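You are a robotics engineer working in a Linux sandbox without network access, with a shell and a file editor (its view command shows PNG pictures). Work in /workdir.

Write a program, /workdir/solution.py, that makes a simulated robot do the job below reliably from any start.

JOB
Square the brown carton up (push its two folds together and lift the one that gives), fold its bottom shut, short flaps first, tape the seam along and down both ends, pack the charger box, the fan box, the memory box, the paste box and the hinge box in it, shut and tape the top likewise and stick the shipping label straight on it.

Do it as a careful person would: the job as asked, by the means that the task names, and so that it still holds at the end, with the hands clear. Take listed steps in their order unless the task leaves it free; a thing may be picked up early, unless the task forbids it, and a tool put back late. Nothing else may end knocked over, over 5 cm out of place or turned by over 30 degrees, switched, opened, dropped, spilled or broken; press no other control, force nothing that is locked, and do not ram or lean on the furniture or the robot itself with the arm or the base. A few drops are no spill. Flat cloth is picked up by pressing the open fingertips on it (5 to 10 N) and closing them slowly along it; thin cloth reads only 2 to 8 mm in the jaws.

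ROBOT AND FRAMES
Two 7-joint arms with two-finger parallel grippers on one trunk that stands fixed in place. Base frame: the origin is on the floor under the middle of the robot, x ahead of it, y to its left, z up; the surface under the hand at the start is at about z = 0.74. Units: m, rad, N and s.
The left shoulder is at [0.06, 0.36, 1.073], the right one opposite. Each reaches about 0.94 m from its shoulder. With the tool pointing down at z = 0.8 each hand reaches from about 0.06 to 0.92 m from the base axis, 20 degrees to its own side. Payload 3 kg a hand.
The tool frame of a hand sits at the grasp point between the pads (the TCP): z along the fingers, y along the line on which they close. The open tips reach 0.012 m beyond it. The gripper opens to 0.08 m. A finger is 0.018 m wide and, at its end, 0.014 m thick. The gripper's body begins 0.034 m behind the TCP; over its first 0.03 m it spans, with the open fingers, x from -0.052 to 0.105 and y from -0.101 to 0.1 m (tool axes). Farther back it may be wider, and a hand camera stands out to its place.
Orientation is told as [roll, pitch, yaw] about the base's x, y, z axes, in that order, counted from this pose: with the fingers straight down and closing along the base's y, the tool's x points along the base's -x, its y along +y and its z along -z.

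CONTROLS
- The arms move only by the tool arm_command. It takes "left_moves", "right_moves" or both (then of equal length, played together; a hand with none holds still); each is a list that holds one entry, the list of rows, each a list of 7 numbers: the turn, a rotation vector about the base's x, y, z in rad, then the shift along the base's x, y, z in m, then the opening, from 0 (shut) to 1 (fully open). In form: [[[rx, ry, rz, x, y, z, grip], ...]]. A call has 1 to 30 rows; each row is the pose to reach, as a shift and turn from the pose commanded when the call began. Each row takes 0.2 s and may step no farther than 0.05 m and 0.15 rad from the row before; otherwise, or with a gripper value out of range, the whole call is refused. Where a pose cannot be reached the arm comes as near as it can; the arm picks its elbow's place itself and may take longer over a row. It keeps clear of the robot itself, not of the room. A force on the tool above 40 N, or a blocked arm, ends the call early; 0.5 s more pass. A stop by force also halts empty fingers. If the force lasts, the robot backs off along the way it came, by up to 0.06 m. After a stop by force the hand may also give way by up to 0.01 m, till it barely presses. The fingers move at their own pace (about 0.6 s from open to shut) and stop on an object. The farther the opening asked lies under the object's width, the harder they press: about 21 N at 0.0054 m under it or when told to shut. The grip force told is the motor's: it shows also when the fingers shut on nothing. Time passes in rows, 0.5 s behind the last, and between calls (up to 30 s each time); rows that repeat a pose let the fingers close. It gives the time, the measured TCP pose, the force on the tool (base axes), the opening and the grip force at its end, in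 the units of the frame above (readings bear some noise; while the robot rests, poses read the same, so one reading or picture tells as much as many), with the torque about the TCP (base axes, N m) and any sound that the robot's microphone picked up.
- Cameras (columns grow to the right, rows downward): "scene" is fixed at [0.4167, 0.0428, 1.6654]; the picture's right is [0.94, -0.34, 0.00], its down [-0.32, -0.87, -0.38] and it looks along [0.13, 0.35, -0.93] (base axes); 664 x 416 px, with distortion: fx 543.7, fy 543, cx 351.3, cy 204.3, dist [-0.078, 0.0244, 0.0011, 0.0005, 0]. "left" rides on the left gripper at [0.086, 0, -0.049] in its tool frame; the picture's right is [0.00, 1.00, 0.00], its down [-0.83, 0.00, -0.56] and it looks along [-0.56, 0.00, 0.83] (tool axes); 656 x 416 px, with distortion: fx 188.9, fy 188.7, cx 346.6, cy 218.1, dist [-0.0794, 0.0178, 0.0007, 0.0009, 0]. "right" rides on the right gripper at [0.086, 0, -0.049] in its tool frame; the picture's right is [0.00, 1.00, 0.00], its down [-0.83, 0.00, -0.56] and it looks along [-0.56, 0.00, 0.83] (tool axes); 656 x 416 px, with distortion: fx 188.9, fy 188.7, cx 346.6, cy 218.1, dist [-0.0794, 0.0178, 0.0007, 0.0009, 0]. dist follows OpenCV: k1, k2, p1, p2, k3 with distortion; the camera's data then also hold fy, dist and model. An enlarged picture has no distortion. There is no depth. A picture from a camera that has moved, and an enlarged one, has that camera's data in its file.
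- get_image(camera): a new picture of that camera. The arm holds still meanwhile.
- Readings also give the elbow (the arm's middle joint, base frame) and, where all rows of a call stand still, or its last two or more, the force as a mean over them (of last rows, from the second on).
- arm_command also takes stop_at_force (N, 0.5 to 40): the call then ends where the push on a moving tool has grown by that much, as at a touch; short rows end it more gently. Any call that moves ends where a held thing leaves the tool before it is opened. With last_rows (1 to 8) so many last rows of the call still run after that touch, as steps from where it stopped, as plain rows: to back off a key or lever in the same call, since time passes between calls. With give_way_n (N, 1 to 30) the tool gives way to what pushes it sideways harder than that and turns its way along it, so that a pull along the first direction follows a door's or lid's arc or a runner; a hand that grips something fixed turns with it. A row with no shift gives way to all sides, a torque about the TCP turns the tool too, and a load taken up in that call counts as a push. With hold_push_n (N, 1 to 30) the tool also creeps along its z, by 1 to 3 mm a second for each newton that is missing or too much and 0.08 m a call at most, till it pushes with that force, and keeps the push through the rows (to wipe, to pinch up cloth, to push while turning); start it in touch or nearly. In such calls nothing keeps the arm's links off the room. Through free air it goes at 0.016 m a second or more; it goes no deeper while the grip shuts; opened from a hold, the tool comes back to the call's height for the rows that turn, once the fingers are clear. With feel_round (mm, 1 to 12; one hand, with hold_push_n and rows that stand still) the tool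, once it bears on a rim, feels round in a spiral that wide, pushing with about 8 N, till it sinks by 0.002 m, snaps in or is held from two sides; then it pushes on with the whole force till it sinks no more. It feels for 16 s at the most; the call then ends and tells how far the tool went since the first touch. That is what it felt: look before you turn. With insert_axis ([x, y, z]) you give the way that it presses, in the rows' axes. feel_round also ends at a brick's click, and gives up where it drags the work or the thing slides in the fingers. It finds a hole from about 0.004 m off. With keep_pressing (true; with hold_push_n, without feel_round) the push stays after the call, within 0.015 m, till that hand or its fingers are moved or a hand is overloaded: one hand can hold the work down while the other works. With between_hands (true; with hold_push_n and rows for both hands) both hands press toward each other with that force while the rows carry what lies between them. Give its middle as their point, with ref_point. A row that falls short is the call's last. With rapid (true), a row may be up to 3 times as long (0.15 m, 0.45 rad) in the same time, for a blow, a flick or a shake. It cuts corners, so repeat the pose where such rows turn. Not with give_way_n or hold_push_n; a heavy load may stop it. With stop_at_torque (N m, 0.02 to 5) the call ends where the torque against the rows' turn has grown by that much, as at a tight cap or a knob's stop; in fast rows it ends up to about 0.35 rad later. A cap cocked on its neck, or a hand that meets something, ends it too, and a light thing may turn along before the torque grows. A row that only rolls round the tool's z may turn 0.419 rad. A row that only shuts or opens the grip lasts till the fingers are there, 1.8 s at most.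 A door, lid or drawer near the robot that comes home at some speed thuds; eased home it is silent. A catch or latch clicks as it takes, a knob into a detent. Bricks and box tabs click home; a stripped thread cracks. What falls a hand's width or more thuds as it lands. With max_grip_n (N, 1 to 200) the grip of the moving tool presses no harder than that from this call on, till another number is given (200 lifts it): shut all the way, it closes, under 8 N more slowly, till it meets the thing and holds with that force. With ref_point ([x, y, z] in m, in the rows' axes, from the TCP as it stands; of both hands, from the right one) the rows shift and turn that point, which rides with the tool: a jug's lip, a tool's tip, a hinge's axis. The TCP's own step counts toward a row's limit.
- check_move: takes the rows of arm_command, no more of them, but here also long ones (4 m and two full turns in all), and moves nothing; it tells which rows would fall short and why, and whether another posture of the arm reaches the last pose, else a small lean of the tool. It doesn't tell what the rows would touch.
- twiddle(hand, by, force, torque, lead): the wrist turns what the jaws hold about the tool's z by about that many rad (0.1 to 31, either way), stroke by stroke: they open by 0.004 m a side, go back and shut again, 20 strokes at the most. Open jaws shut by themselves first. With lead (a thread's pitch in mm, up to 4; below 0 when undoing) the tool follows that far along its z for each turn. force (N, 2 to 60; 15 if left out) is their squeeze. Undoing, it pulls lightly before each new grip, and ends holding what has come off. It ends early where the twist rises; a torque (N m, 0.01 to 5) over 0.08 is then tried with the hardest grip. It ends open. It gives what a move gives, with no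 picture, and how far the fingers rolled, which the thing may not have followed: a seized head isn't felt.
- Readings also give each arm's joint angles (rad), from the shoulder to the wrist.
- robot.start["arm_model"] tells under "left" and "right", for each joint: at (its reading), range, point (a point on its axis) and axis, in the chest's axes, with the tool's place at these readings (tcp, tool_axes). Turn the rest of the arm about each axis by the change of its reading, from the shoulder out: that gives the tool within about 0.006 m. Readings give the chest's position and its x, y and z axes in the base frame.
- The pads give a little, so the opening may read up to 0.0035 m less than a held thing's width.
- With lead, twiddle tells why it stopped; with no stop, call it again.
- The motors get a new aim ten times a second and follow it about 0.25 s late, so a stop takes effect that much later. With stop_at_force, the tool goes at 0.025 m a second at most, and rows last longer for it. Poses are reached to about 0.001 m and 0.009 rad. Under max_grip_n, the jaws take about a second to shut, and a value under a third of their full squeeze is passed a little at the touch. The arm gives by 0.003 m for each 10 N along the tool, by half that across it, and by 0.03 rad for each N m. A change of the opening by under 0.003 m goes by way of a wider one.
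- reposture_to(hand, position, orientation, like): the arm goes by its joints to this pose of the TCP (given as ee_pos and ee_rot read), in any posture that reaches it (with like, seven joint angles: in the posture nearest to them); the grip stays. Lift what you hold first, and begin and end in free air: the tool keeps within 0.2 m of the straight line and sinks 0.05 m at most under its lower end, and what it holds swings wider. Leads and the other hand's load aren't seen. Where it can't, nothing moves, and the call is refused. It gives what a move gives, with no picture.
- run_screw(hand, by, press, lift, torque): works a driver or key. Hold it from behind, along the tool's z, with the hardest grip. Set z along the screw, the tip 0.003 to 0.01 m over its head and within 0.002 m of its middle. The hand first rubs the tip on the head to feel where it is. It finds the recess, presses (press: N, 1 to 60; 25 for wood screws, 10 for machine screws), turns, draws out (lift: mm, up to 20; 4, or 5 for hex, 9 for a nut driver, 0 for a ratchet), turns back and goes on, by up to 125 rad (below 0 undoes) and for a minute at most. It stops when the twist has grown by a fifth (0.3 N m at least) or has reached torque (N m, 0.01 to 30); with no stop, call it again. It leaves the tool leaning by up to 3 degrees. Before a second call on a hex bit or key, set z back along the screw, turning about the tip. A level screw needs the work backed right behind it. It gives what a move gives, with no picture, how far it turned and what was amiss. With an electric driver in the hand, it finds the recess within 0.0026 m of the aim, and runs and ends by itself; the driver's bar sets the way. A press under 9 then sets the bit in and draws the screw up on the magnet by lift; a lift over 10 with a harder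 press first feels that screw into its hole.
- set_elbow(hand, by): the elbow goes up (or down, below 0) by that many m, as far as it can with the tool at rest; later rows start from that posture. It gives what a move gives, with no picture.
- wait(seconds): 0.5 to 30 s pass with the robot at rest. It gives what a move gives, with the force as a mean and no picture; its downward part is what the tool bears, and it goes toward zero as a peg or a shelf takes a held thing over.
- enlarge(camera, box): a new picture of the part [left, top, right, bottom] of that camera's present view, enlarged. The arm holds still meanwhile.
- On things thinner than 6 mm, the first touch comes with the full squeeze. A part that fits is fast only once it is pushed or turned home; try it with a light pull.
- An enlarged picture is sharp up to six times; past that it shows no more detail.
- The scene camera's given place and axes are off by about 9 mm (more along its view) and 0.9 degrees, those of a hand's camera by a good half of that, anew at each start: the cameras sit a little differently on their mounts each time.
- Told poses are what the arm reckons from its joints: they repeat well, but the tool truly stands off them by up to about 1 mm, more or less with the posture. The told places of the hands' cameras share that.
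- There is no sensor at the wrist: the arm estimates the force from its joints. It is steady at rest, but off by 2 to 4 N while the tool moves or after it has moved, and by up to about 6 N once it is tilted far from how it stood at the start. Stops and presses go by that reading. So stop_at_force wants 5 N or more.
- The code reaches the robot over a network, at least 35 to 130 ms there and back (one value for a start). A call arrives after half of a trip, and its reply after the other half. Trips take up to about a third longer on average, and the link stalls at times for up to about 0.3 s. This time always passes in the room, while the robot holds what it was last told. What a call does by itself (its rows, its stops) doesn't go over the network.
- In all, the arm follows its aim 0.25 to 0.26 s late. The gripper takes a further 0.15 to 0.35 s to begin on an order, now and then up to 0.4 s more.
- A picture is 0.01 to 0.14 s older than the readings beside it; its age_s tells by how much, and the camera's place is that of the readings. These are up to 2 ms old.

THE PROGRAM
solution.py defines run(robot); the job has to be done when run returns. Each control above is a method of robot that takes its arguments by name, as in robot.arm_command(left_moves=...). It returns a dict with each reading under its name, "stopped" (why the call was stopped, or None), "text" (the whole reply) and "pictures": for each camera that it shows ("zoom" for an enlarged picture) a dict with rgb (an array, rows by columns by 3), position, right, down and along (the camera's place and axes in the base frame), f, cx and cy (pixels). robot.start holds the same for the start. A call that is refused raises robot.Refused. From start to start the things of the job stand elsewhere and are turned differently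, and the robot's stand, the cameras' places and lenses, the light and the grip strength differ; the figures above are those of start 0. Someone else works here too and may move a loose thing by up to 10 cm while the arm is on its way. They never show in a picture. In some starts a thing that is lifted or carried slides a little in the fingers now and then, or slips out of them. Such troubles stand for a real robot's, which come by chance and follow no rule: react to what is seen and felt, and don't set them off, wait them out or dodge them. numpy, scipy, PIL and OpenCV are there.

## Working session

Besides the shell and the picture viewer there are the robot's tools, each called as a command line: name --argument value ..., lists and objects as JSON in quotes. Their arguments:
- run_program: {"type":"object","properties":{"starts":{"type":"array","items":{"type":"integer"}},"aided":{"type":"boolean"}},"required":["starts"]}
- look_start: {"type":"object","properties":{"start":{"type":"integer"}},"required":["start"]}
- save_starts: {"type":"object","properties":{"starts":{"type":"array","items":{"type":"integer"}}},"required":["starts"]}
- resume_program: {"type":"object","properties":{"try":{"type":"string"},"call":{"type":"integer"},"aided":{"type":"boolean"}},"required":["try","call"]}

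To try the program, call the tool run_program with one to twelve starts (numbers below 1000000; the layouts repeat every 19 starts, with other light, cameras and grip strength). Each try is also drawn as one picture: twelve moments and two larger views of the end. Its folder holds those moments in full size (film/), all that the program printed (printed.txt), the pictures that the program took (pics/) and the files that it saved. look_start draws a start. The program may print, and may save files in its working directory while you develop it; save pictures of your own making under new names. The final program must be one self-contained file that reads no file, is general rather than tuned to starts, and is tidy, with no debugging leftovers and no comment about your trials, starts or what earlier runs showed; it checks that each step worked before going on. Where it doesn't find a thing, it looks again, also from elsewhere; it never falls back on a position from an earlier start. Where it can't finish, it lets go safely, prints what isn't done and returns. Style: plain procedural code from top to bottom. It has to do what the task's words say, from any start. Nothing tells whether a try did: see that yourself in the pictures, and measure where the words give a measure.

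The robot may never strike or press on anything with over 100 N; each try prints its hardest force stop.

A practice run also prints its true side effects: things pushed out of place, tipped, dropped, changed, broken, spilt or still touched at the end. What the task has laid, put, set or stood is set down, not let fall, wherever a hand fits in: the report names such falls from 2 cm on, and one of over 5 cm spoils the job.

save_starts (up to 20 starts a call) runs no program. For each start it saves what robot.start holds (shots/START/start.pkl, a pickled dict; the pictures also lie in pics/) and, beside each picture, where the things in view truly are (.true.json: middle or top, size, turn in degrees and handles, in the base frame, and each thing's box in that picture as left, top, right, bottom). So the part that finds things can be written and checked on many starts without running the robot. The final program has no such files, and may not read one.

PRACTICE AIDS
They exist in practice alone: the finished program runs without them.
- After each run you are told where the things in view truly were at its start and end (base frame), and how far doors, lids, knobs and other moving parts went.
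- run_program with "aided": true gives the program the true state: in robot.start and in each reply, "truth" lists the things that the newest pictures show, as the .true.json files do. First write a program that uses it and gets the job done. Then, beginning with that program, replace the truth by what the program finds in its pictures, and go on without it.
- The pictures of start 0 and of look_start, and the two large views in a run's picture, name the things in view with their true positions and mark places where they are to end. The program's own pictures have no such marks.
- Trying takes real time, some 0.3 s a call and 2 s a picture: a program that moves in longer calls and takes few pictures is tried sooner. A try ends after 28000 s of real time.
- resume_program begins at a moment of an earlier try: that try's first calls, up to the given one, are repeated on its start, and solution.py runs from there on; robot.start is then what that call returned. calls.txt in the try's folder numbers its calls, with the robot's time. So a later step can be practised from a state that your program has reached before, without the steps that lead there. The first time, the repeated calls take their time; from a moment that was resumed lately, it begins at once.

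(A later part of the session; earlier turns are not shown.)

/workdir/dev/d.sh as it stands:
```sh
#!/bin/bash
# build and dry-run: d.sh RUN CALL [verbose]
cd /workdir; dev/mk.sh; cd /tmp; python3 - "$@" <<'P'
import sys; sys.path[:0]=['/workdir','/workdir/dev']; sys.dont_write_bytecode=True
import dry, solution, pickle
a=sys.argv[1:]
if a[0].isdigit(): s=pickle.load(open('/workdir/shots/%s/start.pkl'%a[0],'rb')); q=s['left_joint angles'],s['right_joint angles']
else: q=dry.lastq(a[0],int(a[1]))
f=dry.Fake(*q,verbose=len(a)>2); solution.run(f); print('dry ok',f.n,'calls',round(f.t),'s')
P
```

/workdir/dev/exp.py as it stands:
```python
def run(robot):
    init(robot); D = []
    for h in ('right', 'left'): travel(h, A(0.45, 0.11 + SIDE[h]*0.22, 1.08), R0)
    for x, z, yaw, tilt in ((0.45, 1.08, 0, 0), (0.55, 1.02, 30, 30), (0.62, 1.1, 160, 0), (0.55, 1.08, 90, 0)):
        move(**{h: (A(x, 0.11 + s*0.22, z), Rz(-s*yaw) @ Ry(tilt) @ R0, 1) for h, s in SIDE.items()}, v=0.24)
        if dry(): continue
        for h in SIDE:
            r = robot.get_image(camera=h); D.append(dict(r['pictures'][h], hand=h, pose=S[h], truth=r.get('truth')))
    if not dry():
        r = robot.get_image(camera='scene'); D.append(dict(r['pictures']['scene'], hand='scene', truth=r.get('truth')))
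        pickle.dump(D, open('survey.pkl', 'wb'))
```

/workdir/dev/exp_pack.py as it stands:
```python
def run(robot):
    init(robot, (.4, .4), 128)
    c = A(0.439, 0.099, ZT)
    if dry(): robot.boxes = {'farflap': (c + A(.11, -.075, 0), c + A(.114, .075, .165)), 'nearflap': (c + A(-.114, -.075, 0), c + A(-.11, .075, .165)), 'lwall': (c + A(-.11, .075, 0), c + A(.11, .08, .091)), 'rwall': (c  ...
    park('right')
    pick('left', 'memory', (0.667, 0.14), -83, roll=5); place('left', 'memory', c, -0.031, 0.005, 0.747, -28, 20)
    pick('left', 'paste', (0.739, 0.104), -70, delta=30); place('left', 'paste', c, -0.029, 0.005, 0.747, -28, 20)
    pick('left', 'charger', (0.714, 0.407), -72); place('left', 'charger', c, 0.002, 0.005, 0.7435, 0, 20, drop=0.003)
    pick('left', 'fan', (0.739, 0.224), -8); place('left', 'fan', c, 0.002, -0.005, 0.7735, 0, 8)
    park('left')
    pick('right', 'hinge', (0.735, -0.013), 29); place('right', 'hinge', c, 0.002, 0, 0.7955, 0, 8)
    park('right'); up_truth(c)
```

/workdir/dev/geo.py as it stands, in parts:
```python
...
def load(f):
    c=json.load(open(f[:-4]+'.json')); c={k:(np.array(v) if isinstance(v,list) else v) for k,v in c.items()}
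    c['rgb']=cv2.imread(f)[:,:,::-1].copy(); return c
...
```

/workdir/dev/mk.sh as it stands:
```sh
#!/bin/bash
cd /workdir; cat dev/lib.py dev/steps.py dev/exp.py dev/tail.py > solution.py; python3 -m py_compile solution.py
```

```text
truly, at the start (base frame, m): charger box middle [0.721, 0.431, 0.755], turned 147.0 degrees; brown carton inside top [0.519, 0.195, 0.818], turned -99.0 degrees; fan box middle [0.741, 0.263, 0.751], turned -81.0 degrees; memory box middle [0.741, 0.159, 0.749], turned 110.0 degrees; paste box middle [0.749, 0.045, 0.752], turned 50.0 degrees; hinge box middle [0.87, -0.048, 0.752], turned -116.0 degrees; shipping label middle [0.527, 0.425, 0.815], turned -103.0 degrees; label feeder middle [0.552, 0.419, 0.777], turned -103.0 degrees; brown carton left bottom flap middle [0.485, 0.237, 0.748], turned to 0.0 degrees (shut 90.0, open 0.0); brown carton front bottom flap middle [0.476, 0.203, 0.742], turned to 0.0 degrees (shut 90.0, open 0.0); brown carton back bottom flap middle [0.452, 0.055, 0.751], turned to 0.0 degrees (shut 90.0, open 0.0); brown carton left wall middle [0.564, 0.224, 0.748], turned to 2.0 degrees (shut 90.0, open 0.0); brown carton back wall middle [0.535, 0.041, 0.751], turned to 178.0 degrees (shut 90.0, open 0.0); red tape gun middle [0.602, -0.161, 0.769], turned 10.0 degrees; brown carton left top flap middle [0.643, 0.211, 0.748], turned to 0.0 degrees (shut 90.0, open 0.0); brown carton back top flap middle [0.617, 0.028, 0.751], turned to 0.0 degrees (shut 90.0, open 0.0)
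truly, at the end (base frame, m): brown carton middle [0.559, 0.189, 0.742], turned -99.0 degrees; charger box middle [0.721, 0.431, 0.755], turned 147.0 degrees; brown carton inside top [0.519, 0.195, 0.818], turned -99.0 degrees; fan box middle [0.741, 0.263, 0.751], turned -81.0 degrees; memory box middle [0.741, 0.159, 0.749], turned 110.0 degrees; paste box middle [0.749, 0.045, 0.752], turned 50.0 degrees; hinge box middle [0.87, -0.048, 0.752], turned -116.0 degrees; shipping label middle [0.527, 0.425, 0.815], turned -103.0 degrees; label feeder middle [0.552, 0.419, 0.777], turned -103.0 degrees; red tape gun middle [0.602, -0.161, 0.769], turned 10.0 degrees; brown carton left wall middle [0.564, 0.224, 0.748], turned to 2.0 degrees (shut 90.0, open 0.0); brown carton left bottom flap middle [0.485, 0.237, 0.748], turned to 0.0 degrees (shut 90.0, open 0.0); brown carton back wall middle [0.535, 0.041, 0.751], turned to 178.0 degrees (shut 90.0, open 0.0); brown carton back top flap middle [0.617, 0.028, 0.751], turned to 0.0 degrees (shut 90.0, open 0.0); brown carton left top flap middle [0.643, 0.211, 0.748], turned to 0.0 degrees (shut 90.0, open 0.0); brown carton front bottom flap middle [0.476, 0.203, 0.742], turned to 0.0 degrees (shut 90.0, open 0.0)
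truly, parts that move: brown carton left bottom flap turns from 90 (shut) to 0 (open) degrees: 0 at the start, 0 to 0 on the way, 0 at the end; brown carton front bottom flap turns from 90 (shut) to 0 (open) degrees: 0 at the start, 0 to 0 on the way, 0 at the end; brown carton back bottom flap turns from 90 (shut) to 0 (open) degrees: 0 at the start, 0 to 0 on the way, 0 at the end; brown carton left wall turns from 90 (shut) to 0 (open) degrees: 2 at the start, 2 to 2 on the way, 2 at the end; brown carton back wall turns from 90 (shut) to 0 (open) degrees: 178 at the start, 178 to 178 on the way, 178 at the end; brown carton left top flap turns from 90 (shut) to 0 (open) degrees: 0 at the start, 0 to 0 on the way, 0 at the end; brown carton back top flap turns from 90 (shut) to 0 (open) degrees: 0 at the start, 0 to 0 on the way, 0 at the end; brown carton front top flap turns from 90 (shut) to 0 (open) degrees: 0 at the start, 0 to 0 on the way, 0 at the end

start 4: the program ran to its end; ended at 12 s after 15 calls; force stops 0; side effects: none; picture: runs/024_start4/film.png
truly, at the start (base frame, m): charger box middle [0.719, 0.427, 0.755], turned -117.0 degrees; brown carton inside top [0.523, 0.215, 0.818], turned -90.0 degrees; fan box middle [0.748, 0.235, 0.751], turned -88.0 degrees; memory box middle [0.798, 0.144, 0.749], turned 82.0 degrees; paste box middle [0.777, 0.043, 0.752], turned -27.0 degrees; hinge box middle [0.733, 0.304, 0.752], turned 160.0 degrees; shipping label middle [0.573, 0.44, 0.815], turned -90.0 degrees; brown carton back wall middle [0.563, 0.065, 0.751], turned to 178.0 degrees (shut 90.0, open 0.0); brown carton back top flap middle [0.647, 0.065, 0.751], turned to 0.0 degrees (shut 90.0, open 0.0); red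 tape gun middle [0.602, -0.161, 0.769], turned 10.0 degrees; brown carton back bottom flap middle [0.479, 0.065, 0.751], turned to 0.0 degrees (shut 90.0, open 0.0); brown carton left bottom flap middle [0.483, 0.25, 0.748], turned to 0.0 degrees (shut 90.0, open 0.0); label feeder middle [0.599, 0.44, 0.777], turned -90.0 degrees; brown carton front top flap middle [0.647, 0.215, 0.742], turned to 0.0 degrees (shut 90.0, open 0.0); brown carton front bottom flap middle [0.479, 0.215, 0.742], turned to 0.0 degrees (shut 90.0, open 0.0); brown carton left wall middle [0.563, 0.25, 0.748], turned to 2.0 degrees (shut 90.0, open 0.0)
truly, at the end (base frame, m): brown carton middle [0.563, 0.215, 0.742], turned -90.0 degrees; charger box middle [0.719, 0.427, 0.755], turned -117.0 degrees; brown carton inside top [0.523, 0.215, 0.818], turned -90.0 degrees; fan box middle [0.748, 0.235, 0.751], turned -88.0 degrees; memory box middle [0.798, 0.144, 0.749], turned 82.0 degrees; paste box middle [0.777, 0.043, 0.752], turned -27.0 degrees; hinge box middle [0.733, 0.304, 0.752], turned 160.0 degrees; shipping label middle [0.573, 0.44, 0.815], turned -90.0 degrees; red tape gun middle [0.602, -0.161, 0.769], turned 10.0 degrees; label feeder middle [0.599, 0.44, 0.777], turned -90.0 degrees; brown carton left wall middle [0.563, 0.25, 0.748], turned to 2.0 degrees (shut 90.0, open 0.0); brown carton left bottom flap middle [0.483, 0.25, 0.748], turned to 0.0 degrees (shut 90.0, open 0.0); brown carton left top flap middle [0.643, 0.25, 0.748], turned to 0.0 degrees (shut 90.0, open 0.0); brown carton right wall middle [0.563, 0.03, 0.744], turned to 2.0 degrees (shut 90.0, open 0.0); brown carton front bottom flap middle [0.479, 0.215, 0.742], turned to 0.0 degrees (shut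 90.0, open 0.0); brown carton front top flap middle [0.647, 0.215, 0.742], turned to 0.0 degrees (shut 90.0, open 0.0)
truly, parts that move: brown carton back wall turns from 90 (shut) to 0 (open) degrees: 178 at the start, 178 to 178 on the way, 178 at the end; brown carton back top flap turns from 90 (shut) to 0 (open) degrees: 0 at the start, 0 to 0 on the way, 0 at the end; brown carton back bottom flap turns from 90 (shut) to 0 (open) degrees: 0 at the start, 0 to 0 on the way, 0 at the end; brown carton left bottom flap turns from 90 (shut) to 0 (open) degrees: 0 at the start, 0 to 0 on the way, 0 at the end; brown carton front top flap turns from 90 (shut) to 0 (open) degrees: 0 at the start, 0 to 0 on the way, 0 at the end; brown carton front bottom flap turns from 90 (shut) to 0 (open) degrees: 0 at the start, 0 to 0 on the way, 0 at the end; brown carton left wall turns from 90 (shut) to 0 (open) degrees: 2 at the start, 2 to 2 on the way, 2 at the end; brown carton left top flap turns from 90 (shut) to 0 (open) degrees: 0 at the start, 0 to 0 on the way, 0 at the end

start 5: the program ran to its end; ended at 13 s after 15 calls; force stops 0; side effects: none; picture: runs/024_start5/film.png
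truly, at the start (base frame, m): brown carton middle [0.365, 0.233, 0.742], turned -77.0 degrees; charger box middle [0.582, 0.419, 0.755], turned 109.0 degrees; brown carton inside top [0.326, 0.224, 0.818], turned -77.0 degrees; fan box middle [0.623, 0.301, 0.751], turned 170.0 degrees; memory box middle [0.551, 0.234, 0.749], turned -85.0 degrees; paste box middle [0.651, 0.159, 0.752], turned 90.0 degrees; hinge box middle [0.64, 0.059, 0.752], turned 50.0 degrees; shipping label middle [0.411, 0.455, 0.815], turned -92.0 degrees; brown carton back top flap middle [0.479, 0.105, 0.751], turned to 0.0 degrees (shut 90.0, open 0.0); red tape gun middle [0.452, -0.111, 0.769], turned 10.0 degrees; brown carton right wall middle [0.405, 0.052, 0.744], turned to 2.0 degrees (shut 90.0, open 0.0); brown carton back wall middle [0.398, 0.086, 0.751], turned to 178.0 degrees (shut 90.0, open 0.0); label feeder middle [0.437, 0.454, 0.777], turned -92.0 degrees; brown carton right bottom flap middle [0.327, 0.034, 0.744], turned to -0.0 degrees (shut 90.0, open 0.0); brown carton back bottom flap middle [0.316, 0.068, 0.751], turned to 0.0 degrees (shut 90.0, open 0.0); brown carton front top flap middle [0.446, 0.251, 0.742], turned to 0.0 degrees (shut 90.0, open 0.0)
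truly, at the end (base frame, m): charger box middle [0.582, 0.419, 0.755], turned 109.0 degrees; brown carton inside top [0.326, 0.224, 0.818], turned -77.0 degrees; fan box middle [0.623, 0.301, 0.751], turned 170.0 degrees; memory box middle [0.551, 0.234, 0.749], turned -85.0 degrees; paste box middle [0.651, 0.159, 0.752], turned 90.0 degrees; hinge box middle [0.64, 0.059, 0.752], turned 50.0 degrees; shipping label middle [0.411, 0.455, 0.815], turned -92.0 degrees; red tape gun middle [0.452, -0.111, 0.769], turned 10.0 degrees; label feeder middle [0.437, 0.454, 0.777], turned -92.0 degrees; brown carton left top flap middle [0.435, 0.284, 0.748], turned to 0.0 degrees (shut 90.0, open 0.0); brown carton front top flap middle [0.446, 0.251, 0.742], turned to 0.0 degrees (shut 90.0, open 0.0); red plug middle [0.478, -0.261, 0.745], turned -90.0 degrees; brown carton right top flap middle [0.483, 0.07, 0.744], turned to -0.0 degrees (shut 90.0, open 0.0); brown carton left wall middle [0.357, 0.267, 0.748], turned to 2.0 degrees (shut 90.0, open 0.0); brown carton back top flap middle [0.479, 0.105, 0.751], turned to 0.0 degrees (shut 90.0, open 0.0); carton leaflet middle [0.809, 0.157, 0.873], turned -90.0 degrees
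truly, parts that move: brown carton back top flap turns from 90 (shut) to 0 (open) degrees: 0 at the start, 0 to 0 on the way, 0 at the end; brown carton right wall turns from 90 (shut) to 0 (open) degrees: 2 at the start, 2 to 2 on the way, 2 at the end; brown carton back wall turns from 90 (shut) to 0 (open) degrees: 178 at the start, 178 to 178 on the way, 178 at the end; brown carton right bottom flap turns from 90 (shut) to 0 (open) degrees: -0 at the start, -0 to -0 on the way, -0 at the end; brown carton back bottom flap turns from 90 (shut) to 0 (open) degrees: 0 at the start, 0 to 0 on the way, 0 at the end; brown carton front top flap turns from 90 (shut) to 0 (open) degrees: 0 at the start, 0 to 0 on the way, 0 at the end; brown carton left wall turns from 90 (shut) to 0 (open) degrees: 2 at the start, 2 to 2 on the way, 2 at the end; brown carton left top flap turns from 90 (shut) to 0 (open) degrees: 0 at the start, 0 to 0 on the way, 0 at the end

start 6: the program ran to its end; ended at 14 s after 15 calls; force stops 0; side effects: none; picture: runs/024_start6/film.png
truly, at the start (base frame, m): charger box middle [0.682, 0.391, 0.755], turned 0.0 degrees; brown carton inside top [0.476, 0.176, 0.818], turned -111.0 degrees; fan box middle [0.726, 0.243, 0.751], turned -53.0 degrees; memory box middle [0.694, 0.128, 0.749], turned -86.0 degrees; paste box middle [0.756, 0.124, 0.752], turned -90.0 degrees; hinge box middle [0.661, 0.012, 0.752], turned -23.0 degrees; shipping label middle [0.45, 0.432, 0.815], turned -99.0 degrees; brown carton back top flap middle [0.537, -0.008, 0.751], turned to 0.0 degrees (shut 90.0, open 0.0); brown carton back wall middle [0.459, 0.022, 0.751], turned to 178.0 degrees (shut 90.0, open 0.0); red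 tape gun middle [0.552, -0.161, 0.769], turned 10.0 degrees; brown carton back bottom flap middle [0.381, 0.052, 0.751], turned to 0.0 degrees (shut 90.0, open 0.0); label feeder middle [0.475, 0.428, 0.777], turned -99.0 degrees; brown carton front top flap middle [0.591, 0.132, 0.742], turned to 0.0 degrees (shut 90.0, open 0.0); brown carton left top flap middle [0.6, 0.166, 0.748], turned to 0.0 degrees (shut 90.0, open 0.0); brown carton left wall middle [0.526, 0.195, 0.748], turned to 2.0 degrees (shut 90.0, open 0.0); brown carton front bottom flap middle [0.435, 0.192, 0.742], turned to 0.0 degrees (shut 90.0, open 0.0)
truly, at the end (base frame, m): brown carton middle [0.513, 0.162, 0.742], turned -111.0 degrees; charger box middle [0.682, 0.391, 0.755], turned 0.0 degrees; brown carton inside top [0.476, 0.176, 0.818], turned -111.0 degrees; fan box middle [0.726, 0.243, 0.751], turned -53.0 degrees; memory box middle [0.694, 0.128, 0.749], turned -86.0 degrees; paste box middle [0.756, 0.124, 0.752], turned -90.0 degrees; hinge box middle [0.661, 0.012, 0.752], turned -23.0 degrees; shipping label middle [0.45, 0.432, 0.815], turned -99.0 degrees; red tape gun middle [0.552, -0.161, 0.769], turned 10.0 degrees; label feeder middle [0.475, 0.428, 0.777], turned -99.0 degrees; brown carton back top flap middle [0.537, -0.008, 0.751], turned to 0.0 degrees (shut 90.0, open 0.0); brown carton left wall middle [0.526, 0.195, 0.748], turned to 2.0 degrees (shut 90.0, open 0.0); brown carton left bottom flap middle [0.451, 0.223, 0.748], turned to 0.0 degrees (shut 90.0, open 0.0); brown carton back wall middle [0.459, 0.022, 0.751], turned to 178.0 degrees (shut 90.0, open 0.0); brown carton left top flap middle [0.6, 0.166, 0.748], turned to 0.0 degrees (shut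 90.0, open 0.0); brown carton front bottom flap middle [0.435, 0.192, 0.742], turned to 0.0 degrees (shut 90.0, open 0.0)
truly, parts that move: brown carton back top flap turns from 90 (shut) to 0 (open) degrees: 0 at the start, 0 to 0 on the way, 0 at the end; brown carton back wall turns from 90 (shut) to 0 (open) degrees: 178 at the start, 178 to 178 on the way, 178 at the end; brown carton back bottom flap turns from 90 (shut) to 0 (open) degrees: 0 at the start, 0 to 0 on the way, 0 at the end; brown carton front top flap turns from 90 (shut) to 0 (open) degrees: 0 at the start, 0 to 0 on the way, 0 at the end; brown carton left top flap turns from 90 (shut) to 0 (open) degrees: 0 at the start, 0 to 0 on the way, 0 at the end; brown carton left wall turns from 90 (shut) to 0 (open) degrees: 2 at the start, 2 to 2 on the way, 2 at the end; brown carton front bottom flap turns from 90 (shut) to 0 (open) degrees: 0 at the start, 0 to 0 on the way, 0 at the end; brown carton left bottom flap turns from 90 (shut) to 0 (open) degrees: 0 at the start, 0 to 0 on the way, 0 at the end

start 7: the program ran to its end; ended at 12 s after 15 calls; force stops 0; side effects: none; picture: runs/024_start7/film.png
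truly, at the start (base frame, m): brown carton middle [0.536, 0.172, 0.742], turned -77.0 degrees; charger box middle [0.628, 0.446, 0.755], turned -50.0 degrees; brown carton inside top [0.497, 0.164, 0.818], turned -77.0 degrees; fan box middle [0.752, 0.233, 0.751], turned -162.0 degrees; memory box middle [0.698, 0.135, 0.749], turned -89.0 degrees; paste box middle [0.765, 0.103, 0.752], turned 90.0 degrees; hinge box middle [0.766, 0.0, 0.752], turned 84.0 degrees; shipping label middle [0.416, 0.42, 0.815], turned -100.0 degrees; label feeder middle [0.442, 0.415, 0.777], turned -100.0 degrees; brown carton right bottom flap middle [0.498, -0.026, 0.744], turned to -0.0 degrees (shut 90.0, open 0.0); brown carton back bottom flap middle [0.487, 0.008, 0.751], turned to 0.0 degrees (shut 90.0, open 0.0); red tape gun middle [0.552, -0.161, 0.769], turned 10.0 degrees; brown carton back wall middle [0.569, 0.026, 0.751], turned to 178.0 degrees (shut 90.0, open 0.0); brown carton right top flap middle [0.654, 0.009, 0.744], turned to -0.0 degrees (shut 90.0, open 0.0); brown carton back top flap middle [0.65, 0.044, 0.751], turned to 0.0 degrees (shut 90.0, open 0.0); brown carton left bottom flap middle [0.45, 0.189, 0.748], turned to 0.0 degrees (shut 90.0, open 0.0)
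truly, at the end (base frame, m): brown carton middle [0.536, 0.172, 0.742], turned -77.0 degrees; charger box middle [0.628, 0.446, 0.755], turned -50.0 degrees; brown carton inside top [0.497, 0.164, 0.818], turned -77.0 degrees; fan box middle [0.752, 0.233, 0.751], turned -162.0 degrees; memory box middle [0.698, 0.135, 0.749], turned -89.0 degrees; paste box middle [0.765, 0.103, 0.752], turned 90.0 degrees; hinge box middle [0.766, 0.0, 0.752], turned 84.0 degrees; shipping label middle [0.416, 0.42, 0.815], turned -100.0 degrees; red tape gun middle [0.552, -0.161, 0.769], turned 10.0 degrees; label feeder middle [0.442, 0.415, 0.777], turned -100.0 degrees; brown carton right bottom flap middle [0.498, -0.026, 0.744], turned to -0.0 degrees (shut 90.0, open 0.0); brown carton left top flap middle [0.606, 0.224, 0.748], turned to 0.0 degrees (shut 90.0, open 0.0); brown carton left wall middle [0.528, 0.207, 0.748], turned to 2.0 degrees (shut 90.0, open 0.0); brown carton back bottom flap middle [0.487, 0.008, 0.751], turned to 0.0 degrees (shut 90.0, open 0.0); brown carton back wall middle [0.569, 0.026, 0.751], turned to 178.0 degrees (shut 90.0, open 0.0); brown carton right top flap middle [0.654, 0.009, 0.744], turned to -0.0 degrees (shut 90.0, open 0.0)
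truly, parts that move: brown carton right bottom flap turns from 90 (shut) to 0 (open) degrees: -0 at the start, -0 to -0 on the way, -0 at the end; brown carton back bottom flap turns from 90 (shut) to 0 (open) degrees: 0 at the start, 0 to 0 on the way, 0 at the end; brown carton back wall turns from 90 (shut) to 0 (open) degrees: 178 at the start, 178 to 178 on the way, 178 at the end; brown carton right top flap turns from 90 (shut) to 0 (open) degrees: -0 at the start, -0 to -0 on the way, -0 at the end; brown carton back top flap turns from 90 (shut) to 0 (open) degrees: 0 at the start, 0 to 0 on the way, 0 at the end; brown carton left bottom flap turns from 90 (shut) to 0 (open) degrees: 0 at the start, 0 to 0 on the way, 0 at the end; brown carton left wall turns from 90 (shut) to 0 (open) degrees: 2 at the start, 2 to 2 on the way, 2 at the end; brown carton left top flap turns from 90 (shut) to 0 (open) degrees: 0 at the start, 0 to 0 on the way, 0 at the end

start 8: the program ran to its end; ended at 14 s after 15 calls; force stops 0; side effects: none; picture: runs/024_start8/film.png
truly, at the start (base frame, m): brown carton middle [0.487, 0.204, 0.742], turned -96.0 degrees; charger box middle [0.661, 0.237, 0.755], turned 88.0 degrees; brown carton inside top [0.448, 0.208, 0.818], turned -96.0 degrees; fan box middle [0.733, 0.195, 0.751], turned -175.0 degrees; memory box middle [0.712, 0.11, 0.749], turned -15.0 degrees; paste box middle [0.711, 0.033, 0.752], turned 3.0 degrees; hinge box middle [0.71, -0.023, 0.752], turned -13.0 degrees; shipping label middle [0.551, 0.442, 0.815], turned -103.0 degrees; label feeder middle [0.576, 0.436, 0.777], turned -103.0 degrees; brown carton back wall middle [0.472, 0.054, 0.751], turned to 178.0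 degrees (shut 90.0, open 0.0); red tape gun middle [0.552, -0.161, 0.769], turned 10.0 degrees; brown carton back top flap middle [0.555, 0.046, 0.751], turned to 0.0 degrees (shut 90.0, open 0.0); brown carton back bottom flap middle [0.388, 0.063, 0.751], turned to 0.0 degrees (shut 90.0, open 0.0); brown carton left wall middle [0.491, 0.238, 0.748], turned to 2.0 degrees (shut 90.0, open 0.0); brown carton left bottom flap middle [0.412, 0.247, 0.748], turned to 0.0 degrees (shut 90.0, open 0.0); brown carton left top flap middle [0.571, 0.23, 0.748], turned to 0.0 degrees (shut 90.0, open 0.0)
truly, at the end (base frame, m): brown carton middle [0.487, 0.204, 0.742], turned -96.0 degrees; charger box middle [0.661, 0.237, 0.755], turned 88.0 degrees; brown carton inside top [0.448, 0.208, 0.818], turned -96.0 degrees; fan box middle [0.733, 0.195, 0.751], turned -175.0 degrees; memory box middle [0.712, 0.11, 0.749], turned -15.0 degrees; paste box middle [0.711, 0.033, 0.752], turned 3.0 degrees; hinge box middle [0.71, -0.023, 0.752], turned -13.0 degrees; shipping label middle [0.551, 0.442, 0.815], turned -103.0 degrees; red tape gun middle [0.552, -0.161, 0.769], turned 10.0 degrees; label feeder middle [0.576, 0.436, 0.777], turned -103.0 degrees; brown carton left top flap middle [0.571, 0.23, 0.748], turned to 0.0 degrees (shut 90.0, open 0.0); brown carton left wall middle [0.491, 0.238, 0.748], turned to 2.0 degrees (shut 90.0, open 0.0); brown carton back top flap middle [0.555, 0.046, 0.751], turned to 0.0 degrees (shut 90.0, open 0.0); brown carton front top flap middle [0.571, 0.195, 0.742], turned to 0.0 degrees (shut 90.0, open 0.0); brown carton right wall middle [0.468, 0.019, 0.744], turned to 2.0 degrees (shut 90.0, open 0.0); brown carton left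 bottom flap middle [0.412, 0.247, 0.748], turned to 0.0 degrees (shut 90.0, open 0.0)
truly, parts that move: brown carton back wall turns from 90 (shut) to 0 (open) degrees: 178 at the start, 178 to 178 on the way, 178 at the end; brown carton back top flap turns from 90 (shut) to 0 (open) degrees: 0 at the start, 0 to 0 on the way, 0 at the end; brown carton back bottom flap turns from 90 (shut) to 0 (open) degrees: 0 at the start, 0 to 0 on the way, 0 at the end; brown carton left wall turns from 90 (shut) to 0 (open) degrees: 2 at the start, 2 to 2 on the way, 2 at the end; brown carton left bottom flap turns from 90 (shut) to 0 (open) degrees: 0 at the start, 0 to 0 on the way, 0 at the end; brown carton left top flap turns from 90 (shut) to 0 (open) degrees: 0 at the start, 0 to 0 on the way, 0 at the end; brown carton front bottom flap turns from 90 (shut) to 0 (open) degrees: 0 at the start, 0 to 0 on the way, 0 at the end; brown carton front top flap turns from 90 (shut) to 0 (open) degrees: 0 at the start, 0 to 0 on the way, 0 at the end

start 9: the program ran to its end; ended at 14 s after 15 calls; force stops 0; side effects: none; picture: runs/024_start9/film.png
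truly, at the start (base frame, m): charger box middle [0.69, 0.435, 0.755], turned -115.0 degrees; brown carton inside top [0.484, 0.294, 0.818], turned -102.0 degrees; fan box middle [0.716, 0.255, 0.751], turned -127.0 degrees; memory box middle [0.684, 0.166, 0.749], turned 9.0 degrees; paste box middle [0.692, 0.085, 0.752], turned -24.0 degrees; hinge box middle [0.741, 0.016, 0.752], turned 1.0 degrees; shipping label middle [0.541, 0.493, 0.815], turned -96.0 degrees; label feeder middle [0.566, 0.491, 0.777], turned -96.0 degrees; brown carton back wall middle [0.492, 0.139, 0.751], turned to 178.0 degrees (shut 90.0, open 0.0); brown carton left bottom flap middle [0.452, 0.337, 0.748], turned to 0.0 degrees (shut 90.0, open 0.0); brown carton back top flap middle [0.574, 0.121, 0.751], turned to 0.0 degrees (shut 90.0, open 0.0); brown carton back bottom flap middle [0.41, 0.156, 0.751], turned to 0.0 degrees (shut 90.0, open 0.0); brown carton left wall middle [0.53, 0.32, 0.748], turned to 2.0 degrees (shut 90.0, open 0.0); brown carton front bottom flap middle [0.441, 0.303, 0.742], turned to 0.0 degrees (shut 90.0, open 0.0); red tape gun middle [0.552, -0.111, 0.769], turned 10.0 degrees; brown carton left top flap middle [0.609, 0.303, 0.748], turned to 0.0 degrees (shut 90.0, open 0.0)
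truly, at the end (base frame, m): charger box middle [0.69, 0.435, 0.755], turned -115.0 degrees; brown carton inside top [0.484, 0.294, 0.818], turned -102.0 degrees; fan box middle [0.716, 0.255, 0.751], turned -127.0 degrees; memory box middle [0.684, 0.166, 0.749], turned 9.0 degrees; paste box middle [0.692, 0.085, 0.752], turned -24.0 degrees; hinge box middle [0.741, 0.016, 0.752], turned 1.0 degrees; shipping label middle [0.541, 0.493, 0.815], turned -96.0 degrees; red tape gun middle [0.552, -0.111, 0.769], turned 10.0 degrees; brown carton left wall middle [0.53, 0.32, 0.748], turned to 2.0 degrees (shut 90.0, open 0.0); brown carton left top flap middle [0.609, 0.303, 0.748], turned to 0.0 degrees (shut 90.0, open 0.0); label feeder middle [0.566, 0.491, 0.777], turned -96.0 degrees; brown carton left bottom flap middle [0.452, 0.337, 0.748], turned to 0.0 degrees (shut 90.0, open 0.0); brown carton front top flap middle [0.605, 0.268, 0.742], turned to 0.0 degrees (shut 90.0, open 0.0); brown carton front bottom flap middle [0.441, 0.303, 0.742], turned to 0.0 degrees (shut 90.0, open 0.0); red plug middle [0.578, -0.261, 0.745], turned -90.0 degrees; brown carton back wall middle [0.492, 0.139, 0.751], turned to 178.0 degrees (shut 90.0, open 0.0)
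truly, parts that move: brown carton back wall turns from 90 (shut) to 0 (open) degrees: 178 at the start, 178 to 178 on the way, 178 at the end; brown carton left bottom flap turns from 90 (shut) to 0 (open) degrees: 0 at the start, 0 to 0 on the way, 0 at the end; brown carton back top flap turns from 90 (shut) to 0 (open) degrees: 0 at the start, 0 to 0 on the way, 0 at the end; brown carton back bottom flap turns from 90 (shut) to 0 (open) degrees: 0 at the start, 0 to 0 on the way, 0 at the end; brown carton left wall turns from 90 (shut) to 0 (open) degrees: 2 at the start, 2 to 2 on the way, 2 at the end; brown carton front bottom flap turns from 90 (shut) to 0 (open) degrees: 0 at the start, 0 to 0 on the way, 0 at the end; brown carton left top flap turns from 90 (shut) to 0 (open) degrees: 0 at the start, 0 to 0 on the way, 0 at the end; brown carton front top flap turns from 90 (shut) to 0 (open) degrees: 0 at the start, 0 to 0 on the way, 0 at the end

start 10: the program ran to its end; ended at 13 s after 15 calls; force stops 0; side effects: none; picture: runs/024_start10/film.png
truly, at the start (base frame, m): brown carton middle [0.47, 0.203, 0.742], turned -75.0 degrees; charger box middle [0.746, 0.383, 0.755], turned 171.0 degrees; brown carton inside top [0.432, 0.193, 0.818], turned -75.0 degrees; fan box middle [0.692, 0.241, 0.751], turned -162.0 degrees; memory box middle [0.726, 0.135, 0.749], turned -178.0 degrees; paste box middle [0.654, 0.109, 0.752], turned -91.0 degrees; hinge box middle [0.761, 0.04, 0.752], turned 13.0 degrees; shipping label middle [0.438, 0.447, 0.815], turned -86.0 degrees; label feeder middle [0.464, 0.449, 0.777], turned -86.0 degrees; brown carton back top flap middle [0.59, 0.08, 0.751], turned to 0.0 degrees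 (shut 90.0, open 0.0); brown carton back wall middle [0.509, 0.058, 0.751], turned to 178.0 degrees (shut 90.0, open 0.0); red tape gun middle [0.552, -0.161, 0.769], turned 10.0 degrees; brown carton back bottom flap middle [0.428, 0.037, 0.751], turned to 0.0 degrees (shut 90.0, open 0.0); brown carton left wall middle [0.461, 0.237, 0.748], turned to 2.0 degrees (shut 90.0, open 0.0); brown carton left bottom flap middle [0.383, 0.216, 0.748], turned to 0.0 degrees (shut 90.0, open 0.0); brown carton left top flap middle [0.538, 0.258, 0.748], turned to 0.0 degrees (shut 90.0, open 0.0)
truly, at the end (base frame, m): brown carton middle [0.47, 0.203, 0.742], turned -75.0 degrees; charger box middle [0.746, 0.383, 0.755], turned 171.0 degrees; brown carton inside top [0.432, 0.193, 0.818], turned -75.0 degrees; fan box middle [0.692, 0.241, 0.751], turned -162.0 degrees; memory box middle [0.726, 0.135, 0.749], turned -178.0 degrees; paste box middle [0.654, 0.109, 0.752], turned -91.0 degrees; hinge box middle [0.761, 0.04, 0.752], turned 13.0 degrees; shipping label middle [0.438, 0.447, 0.815], turned -86.0 degrees; red tape gun middle [0.552, -0.161, 0.769], turned 10.0 degrees; label feeder middle [0.464, 0.449, 0.777], turned -86.0 degrees; brown carton left top flap middle [0.538, 0.258, 0.748], turned to 0.0 degrees (shut 90.0, open 0.0); brown carton front top flap middle [0.551, 0.225, 0.742], turned to 0.0 degrees (shut 90.0, open 0.0); brown carton left wall middle [0.461, 0.237, 0.748], turned to 2.0 degrees (shut 90.0, open 0.0); brown carton right wall middle [0.518, 0.024, 0.744], turned to 2.0 degrees (shut 90.0, open 0.0); brown carton right bottom flap middle [0.441, 0.004, 0.744], turned to -0.0 degrees (shut 90.0, open 0.0); brown carton back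 wall middle [0.509, 0.058, 0.751], turned to 178.0 degrees (shut 90.0, open 0.0)
truly, parts that move: brown carton back top flap turns from 90 (shut) to 0 (open) degrees: 0 at the start, 0 to 0 on the way, 0 at the end; brown carton back wall turns from 90 (shut) to 0 (open) degrees: 178 at the start, 178 to 178 on the way, 178 at the end; brown carton back bottom flap turns from 90 (shut) to 0 (open) degrees: 0 at the start, 0 to 0 on the way, 0 at the end; brown carton left wall turns from 90 (shut) to 0 (open) degrees: 2 at the start, 2 to 2 on the way, 2 at the end; brown carton left bottom flap turns from 90 (shut) to 0 (open) degrees: 0 at the start, 0 to 0 on the way, 0 at the end; brown carton left top flap turns from 90 (shut) to 0 (open) degrees: 0 at the start, 0 to 0 on the way, 0 at the end; brown carton front bottom flap turns from 90 (shut) to 0 (open) degrees: 0 at the start, 0 to 0 on the way, 0 at the end; brown carton front top flap turns from 90 (shut) to 0 (open) degrees: 0 at the start, 0 to 0 on the way, 0 at the end

start 11: the program ran to its end; ended at 13 s after 15 calls; force stops 0; side effects: none; picture: runs/024_start11/film.png
truly, at the start (base frame, m): charger box middle [0.74, 0.43, 0.755], turned -105.0 degrees; brown carton inside top [0.481, 0.251, 0.818], turned -94.0 degrees; fan box middle [0.718, 0.297, 0.751], turned -64.0 degrees; memory box middle [0.769, 0.175, 0.749], turned -79.0 degrees; paste box middle [0.736, 0.087, 0.752], turned 26.0 degrees; hinge box middle [0.716, 0.016, 0.752], turned -9.0 degrees; shipping label middle [0.587, 0.506, 0.815], turned -104.0 degrees; brown carton right wall middle [0.507, 0.063, 0.744], turned to 2.0 degrees (shut 90.0, open 0.0); brown carton back wall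 middle [0.51, 0.098, 0.751], turned to 178.0 degrees (shut 90.0, open 0.0); brown carton right bottom flap middle [0.428, 0.069, 0.744], turned to -0.0 degrees (shut 90.0, open 0.0); brown carton back bottom flap middle [0.426, 0.104, 0.751], turned to 0.0 degrees (shut 90.0, open 0.0); brown carton left bottom flap middle [0.443, 0.289, 0.748], turned to 0.0 degrees (shut 90.0, open 0.0); brown carton right top flap middle [0.587, 0.058, 0.744], turned to -0.0 degrees (shut 90.0, open 0.0); brown carton back top flap middle [0.593, 0.092, 0.751], turned to 0.0 degrees (shut 90.0, open 0.0); red tape gun middle [0.602, -0.111, 0.769], turned 10.0 degrees; brown carton front bottom flap middle [0.437, 0.254, 0.742], turned to 0.0 degrees (shut 90.0, open 0.0)
truly, at the end (base frame, m): brown carton middle [0.52, 0.248, 0.742], turned -94.0 degrees; charger box middle [0.74, 0.43, 0.755], turned -105.0 degrees; brown carton inside top [0.481, 0.251, 0.818], turned -94.0 degrees; fan box middle [0.718, 0.297, 0.751], turned -64.0 degrees; memory box middle [0.769, 0.175, 0.749], turned -79.0 degrees; paste box middle [0.736, 0.087, 0.752], turned 26.0 degrees; hinge box middle [0.716, 0.016, 0.752], turned -9.0 degrees; shipping label middle [0.587, 0.506, 0.815], turned -104.0 degrees; red tape gun middle [0.602, -0.111, 0.769], turned 10.0 degrees; brown carton left wall middle [0.523, 0.283, 0.748], turned to 2.0 degrees (shut 90.0, open 0.0); brown carton left top flap middle [0.603, 0.277, 0.748], turned to 0.0 degrees (shut 90.0, open 0.0); brown carton left bottom flap middle [0.443, 0.289, 0.748], turned to 0.0 degrees (shut 90.0, open 0.0); label feeder middle [0.613, 0.5, 0.777], turned -104.0 degrees; brown carton front top flap middle [0.604, 0.242, 0.742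], turned to 0.0 degrees (shut 90.0, open 0.0); brown carton front bottom flap middle [0.437, 0.254, 0.742], turned to 0.0 degrees (shut 90.0, open 0.0); red plug middle [0.628, -0.261, 0.745], turned -90.0 degrees
truly, parts that move: brown carton right wall turns from 90 (shut) to 0 (open) degrees: 2 at the start, 2 to 2 on the way, 2 at the end; brown carton back wall turns from 90 (shut) to 0 (open) degrees: 178 at the start, 178 to 178 on the way, 178 at the end; brown carton right bottom flap turns from 90 (shut) to 0 (open) degrees: -0 at the start, -0 to -0 on the way, -0 at the end; brown carton back bottom flap turns from 90 (shut) to 0 (open) degrees: 0 at the start, 0 to 0 on the way, 0 at the end; brown carton left bottom flap turns from 90 (shut) to 0 (open) degrees: 0 at the start, 0 to 0 on the way, 0 at the end; brown carton right top flap turns from 90 (shut) to 0 (open) degrees: -0 at the start, -0 to -0 on the way, -0 at the end; brown carton back top flap turns from 90 (shut) to 0 (open) degrees: 0 at the start, 0 to 0 on the way, 0 at the end; brown carton front bottom flap turns from 90 (shut) to 0 (open) degrees: 0 at the start, 0 to 0 on the way, 0 at the end
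```

```bash
cd /workdir && cp dev/exp.py dev/exp_survey.py
python3 - <<'E'
import pickle,cv2,numpy as np
D=pickle.load(open('/workdir/runs/024_start7/survey.pkl','rb'))
print({k:(v if k not in('rgb','truth') else '') for k,v in D[0].items()})
ims=[cv2.resize(d['rgb'][::-1,::-1,::-1],None,fx=.6,fy=.6,interpolation=cv2.INTER_AREA) for d in D[:8]]
rows=[np.hstack(ims[0::2]),np.hstack(ims[1::2])]
o=[cv2.resize(pickle.load(open('/workdir/runs/024_start%d/survey.pkl'%s,'rb'))[s%2]['rgb'][::-1,::-1,::-1],None,fx=.6,fy=.6,interpolation=cv2.INTER_AREA) for s in (0,1,2,3,4,5,9,10)]
cv2.imwrite('/workdir/v/a.png',np.vstack(rows+[np.hstack(o[:4]),np.hstack(o[4:])]))
for s in range(12):
    T={t['name']:t for d in pickle.load(open('/workdir/runs/024_start%d/survey.pkl'%s,'rb')) for t in d['truth']}
    g=T['red tape gun']['centre']; t=T.get('carton leaflet')
    print(s,t and (np.round(np.array(t['centre'])-[g[0]-.552,g[1]+.161,0],3),t['yaw']))
E
```

```text
{'position': array([0.3636, 0.3295, 1.13  ]), 'right': array([-3.e-04,  1.e+00,  5.e-04]), 'down': array([ 8.279e-01, -1.000e-04,  5.608e-01]), 'along': array([ 5.608e-01,  6.000e-04, -8.279e-01]), 'f': 188.9, 'cx': 346.6, 'cy': 218.1, 'fy': 188.7, 'dist': array([-0.0794,  0.0178,  0.0007,  0.0009,  0.    ]), 'model': 'radial', 'age_s': 0.039, 'rgb': '', 'hand': 'left', 'pose': (array([0.4506, 0.3295, 1.0802]), array([[-1.,  0.,  0.],
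       [ 0.,  1.,  0.],
       [ 0.,  0., -1.]])), 'truth': ''}
0 None
1 None
2 None
3 None
4 None
5 (array([0.909, 0.107, 0.873]), -90.0)
6 None
7 None
8 None
9 (array([0.911, 0.202, 0.873]), -90.0)
10 None
11 None
```

View /workdir/v/a.png

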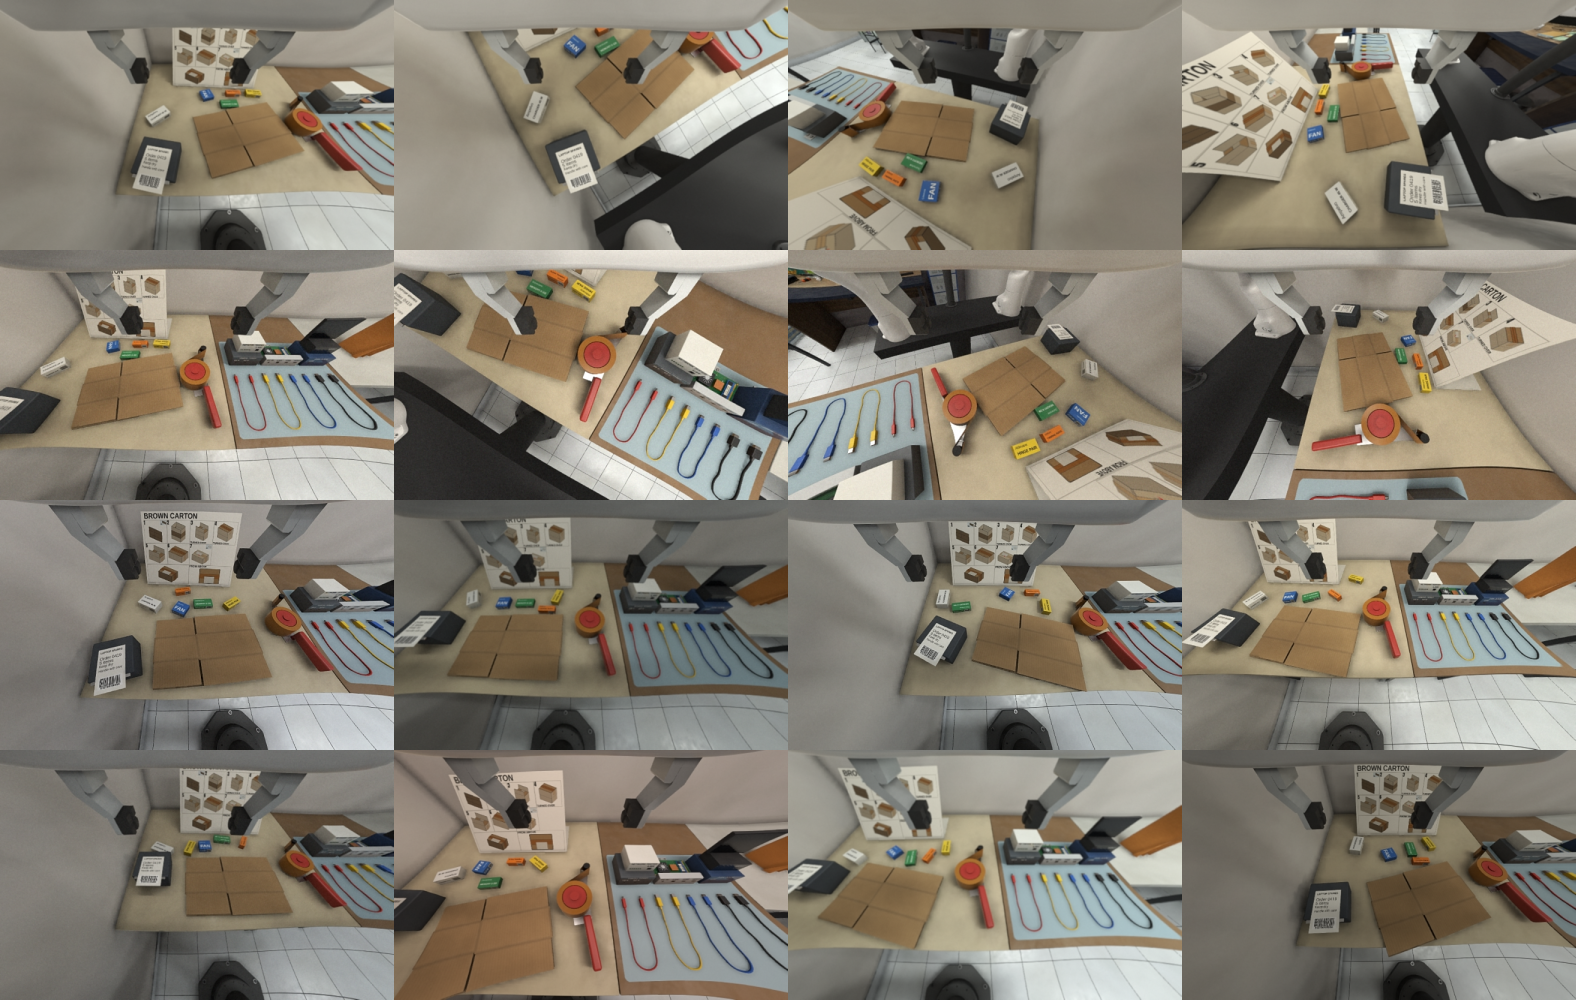

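```bash
cd /workdir && sed -i "s/-83, roll=5)/-83, roll=12)/" dev/exp_pack.py && cp dev/exp_pack.py dev/exp.py && dev/d.sh 022_start13 128 | grep -v "place:27[459]"
```

```text
#3 pick:266  l farflap -0.006 hand
#4 pick:266  l items 0.010 hand; l farflap -0.010 wrist
#5 pick:266  l items 0.010 hand; l farflap -0.010 wrist
#6 pick:267  l farflap -0.006 hand
#11 place:278  l farflap 0.002 hand; l nearflap 0.006 hand; l lwall 0.007 cam; l rwall 0.007 cam
#25 pick:266  l feeder -0.011 hand
#26 pick:266  l feeder -0.011 hand
dry ok 54 calls 106 s
```

```bash
cd /workdir && sed -i "s/-83, roll=12)/-83, roll=-7)/" dev/exp_pack.py && cp dev/exp_pack.py dev/exp.py && dev/d.sh 022_start13 128 | grep -v "place:27[459]"
```

```text
#4 pick:266  l items 0.013 hand
#5 pick:266  l items 0.013 hand
#11 place:278  l farflap 0.002 hand; l nearflap 0.006 hand; l lwall 0.007 cam; l rwall 0.007 cam
#25 pick:266  l feeder -0.011 hand
#26 pick:266  l feeder -0.011 hand
dry ok 54 calls 106 s
```

resume_program --try "022_start13" --call 128 --aided true

```text
start 13: the program ran to its end; ended at 339 s after 73 calls; force stops 0; side effects: none; picture: runs/025_start13/film.png
truly, at the start (base frame, m): brown carton middle [0.477, 0.163, 0.742], turned -69.0 degrees; charger box middle [0.714, 0.407, 0.755], turned -72.0 degrees; brown carton inside top [0.44, 0.149, 0.818], turned -69.0 degrees; fan box middle [0.739, 0.224, 0.751], turned -98.0 degrees; memory box middle [0.667, 0.14, 0.749], turned -83.0 degrees; paste box middle [0.739, 0.104, 0.752], turned -70.0 degrees; hinge box middle [0.735, -0.013, 0.752], turned 29.0 degrees; shipping label middle [0.48, 0.459, 0.815], turned -92.0 degrees; label feeder middle [0.506, 0.458, 0.777], turned -92.0 degrees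; brown carton left top flap middle [0.538, 0.225, 0.748], turned to 0.0 degrees (shut 90.0, open 0.0); brown carton left wall middle [0.464, 0.196, 0.748], turned to 2.0 degrees (shut 90.0, open 0.0); brown carton back top flap middle [0.609, 0.054, 0.751], turned to 0.0 degrees (shut 90.0, open 0.0); brown carton front top flap middle [0.555, 0.194, 0.742], turned to 0.0 degrees (shut 90.0, open 0.0); brown carton left bottom flap middle [0.389, 0.167, 0.748], turned to 0.0 degrees (shut 90.0, open 0.0); brown carton back wall middle [0.531, 0.024, 0.751], turned to 178.0 degrees (shut 90.0, open 0.0); red tape gun middle [0.552, -0.161, 0.769], turned 10.0 degrees
truly, at the end (base frame, m): brown carton middle [0.431, 0.175, 0.787], turned 1.0 degrees; charger box middle [0.462, 0.106, 0.77], turned -92.0 degrees; fan box middle [0.408, 0.095, 0.78], turned -164.0 degrees; memory box middle [0.358, 0.094, 0.756], turned -74.0 degrees; paste box middle [0.423, 0.101, 0.756], turned -92.0 degrees; hinge box middle [0.448, 0.1, 0.805], turned 98.0 degrees; shipping label middle [0.48, 0.459, 0.815], turned -92.0 degrees; red lead middle [0.469, -0.342, 0.743]; red plug middle [0.578, -0.311, 0.745], turned -90.0 degrees; red plug middle [0.578, -0.373, 0.745], turned -90.0 degrees; red tape gun middle [0.553, -0.16, 0.769], turned 10.0 degrees; yellow lead middle [0.469, -0.466, 0.743]; brown carton back top flap middle [0.441, -0.003, 0.862], turned to -40.2 degrees (shut 90.0, open 0.0); yellow plug middle [0.58, -0.435, 0.746], turned -90.0 degrees; yellow plug middle [0.58, -0.497, 0.746], turned -90.0 degrees; brown carton front top flap middle [0.431, 0.2, 0.862], turned to -40.7 degrees (shut 90.0, open 0.0)
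truly, parts that move: brown carton left top flap turns from 90 (shut) to 0 (open) degrees: 0 at the start, 0 to 0 on the way, 0 at the end; brown carton left wall turns from 90 (shut) to 0 (open) degrees: 2 at the start, 2 to 87.4 on the way, 87.4 at the end; brown carton back top flap turns from 90 (shut) to 0 (open) degrees: 0 at the start, -40.4 to 0 on the way, -40.2 at the end; brown carton front top flap turns from 90 (shut) to 0 (open) degrees: 0 at the start, -40.9 to 0 on the way, -40.7 at the end; brown carton left bottom flap turns from 90 (shut) to 0 (open) degrees: 0 at the start, 0 to 90 on the way, 89.8 at the end; brown carton back wall turns from 90 (shut) to 0 (open) degrees: 178 at the start, 92.6 to 178 on the way, 92.6 at the end; brown carton right top flap turns from 90 (shut) to 0 (open) degrees: -0 at the start, -1.5 to -0 on the way, -1.5 at the end; brown carton right wall turns from 90 (shut) to 0 (open) degrees: 87.4 at the start, 87.4 to 87.4 on the way, 87.4 at the end
```

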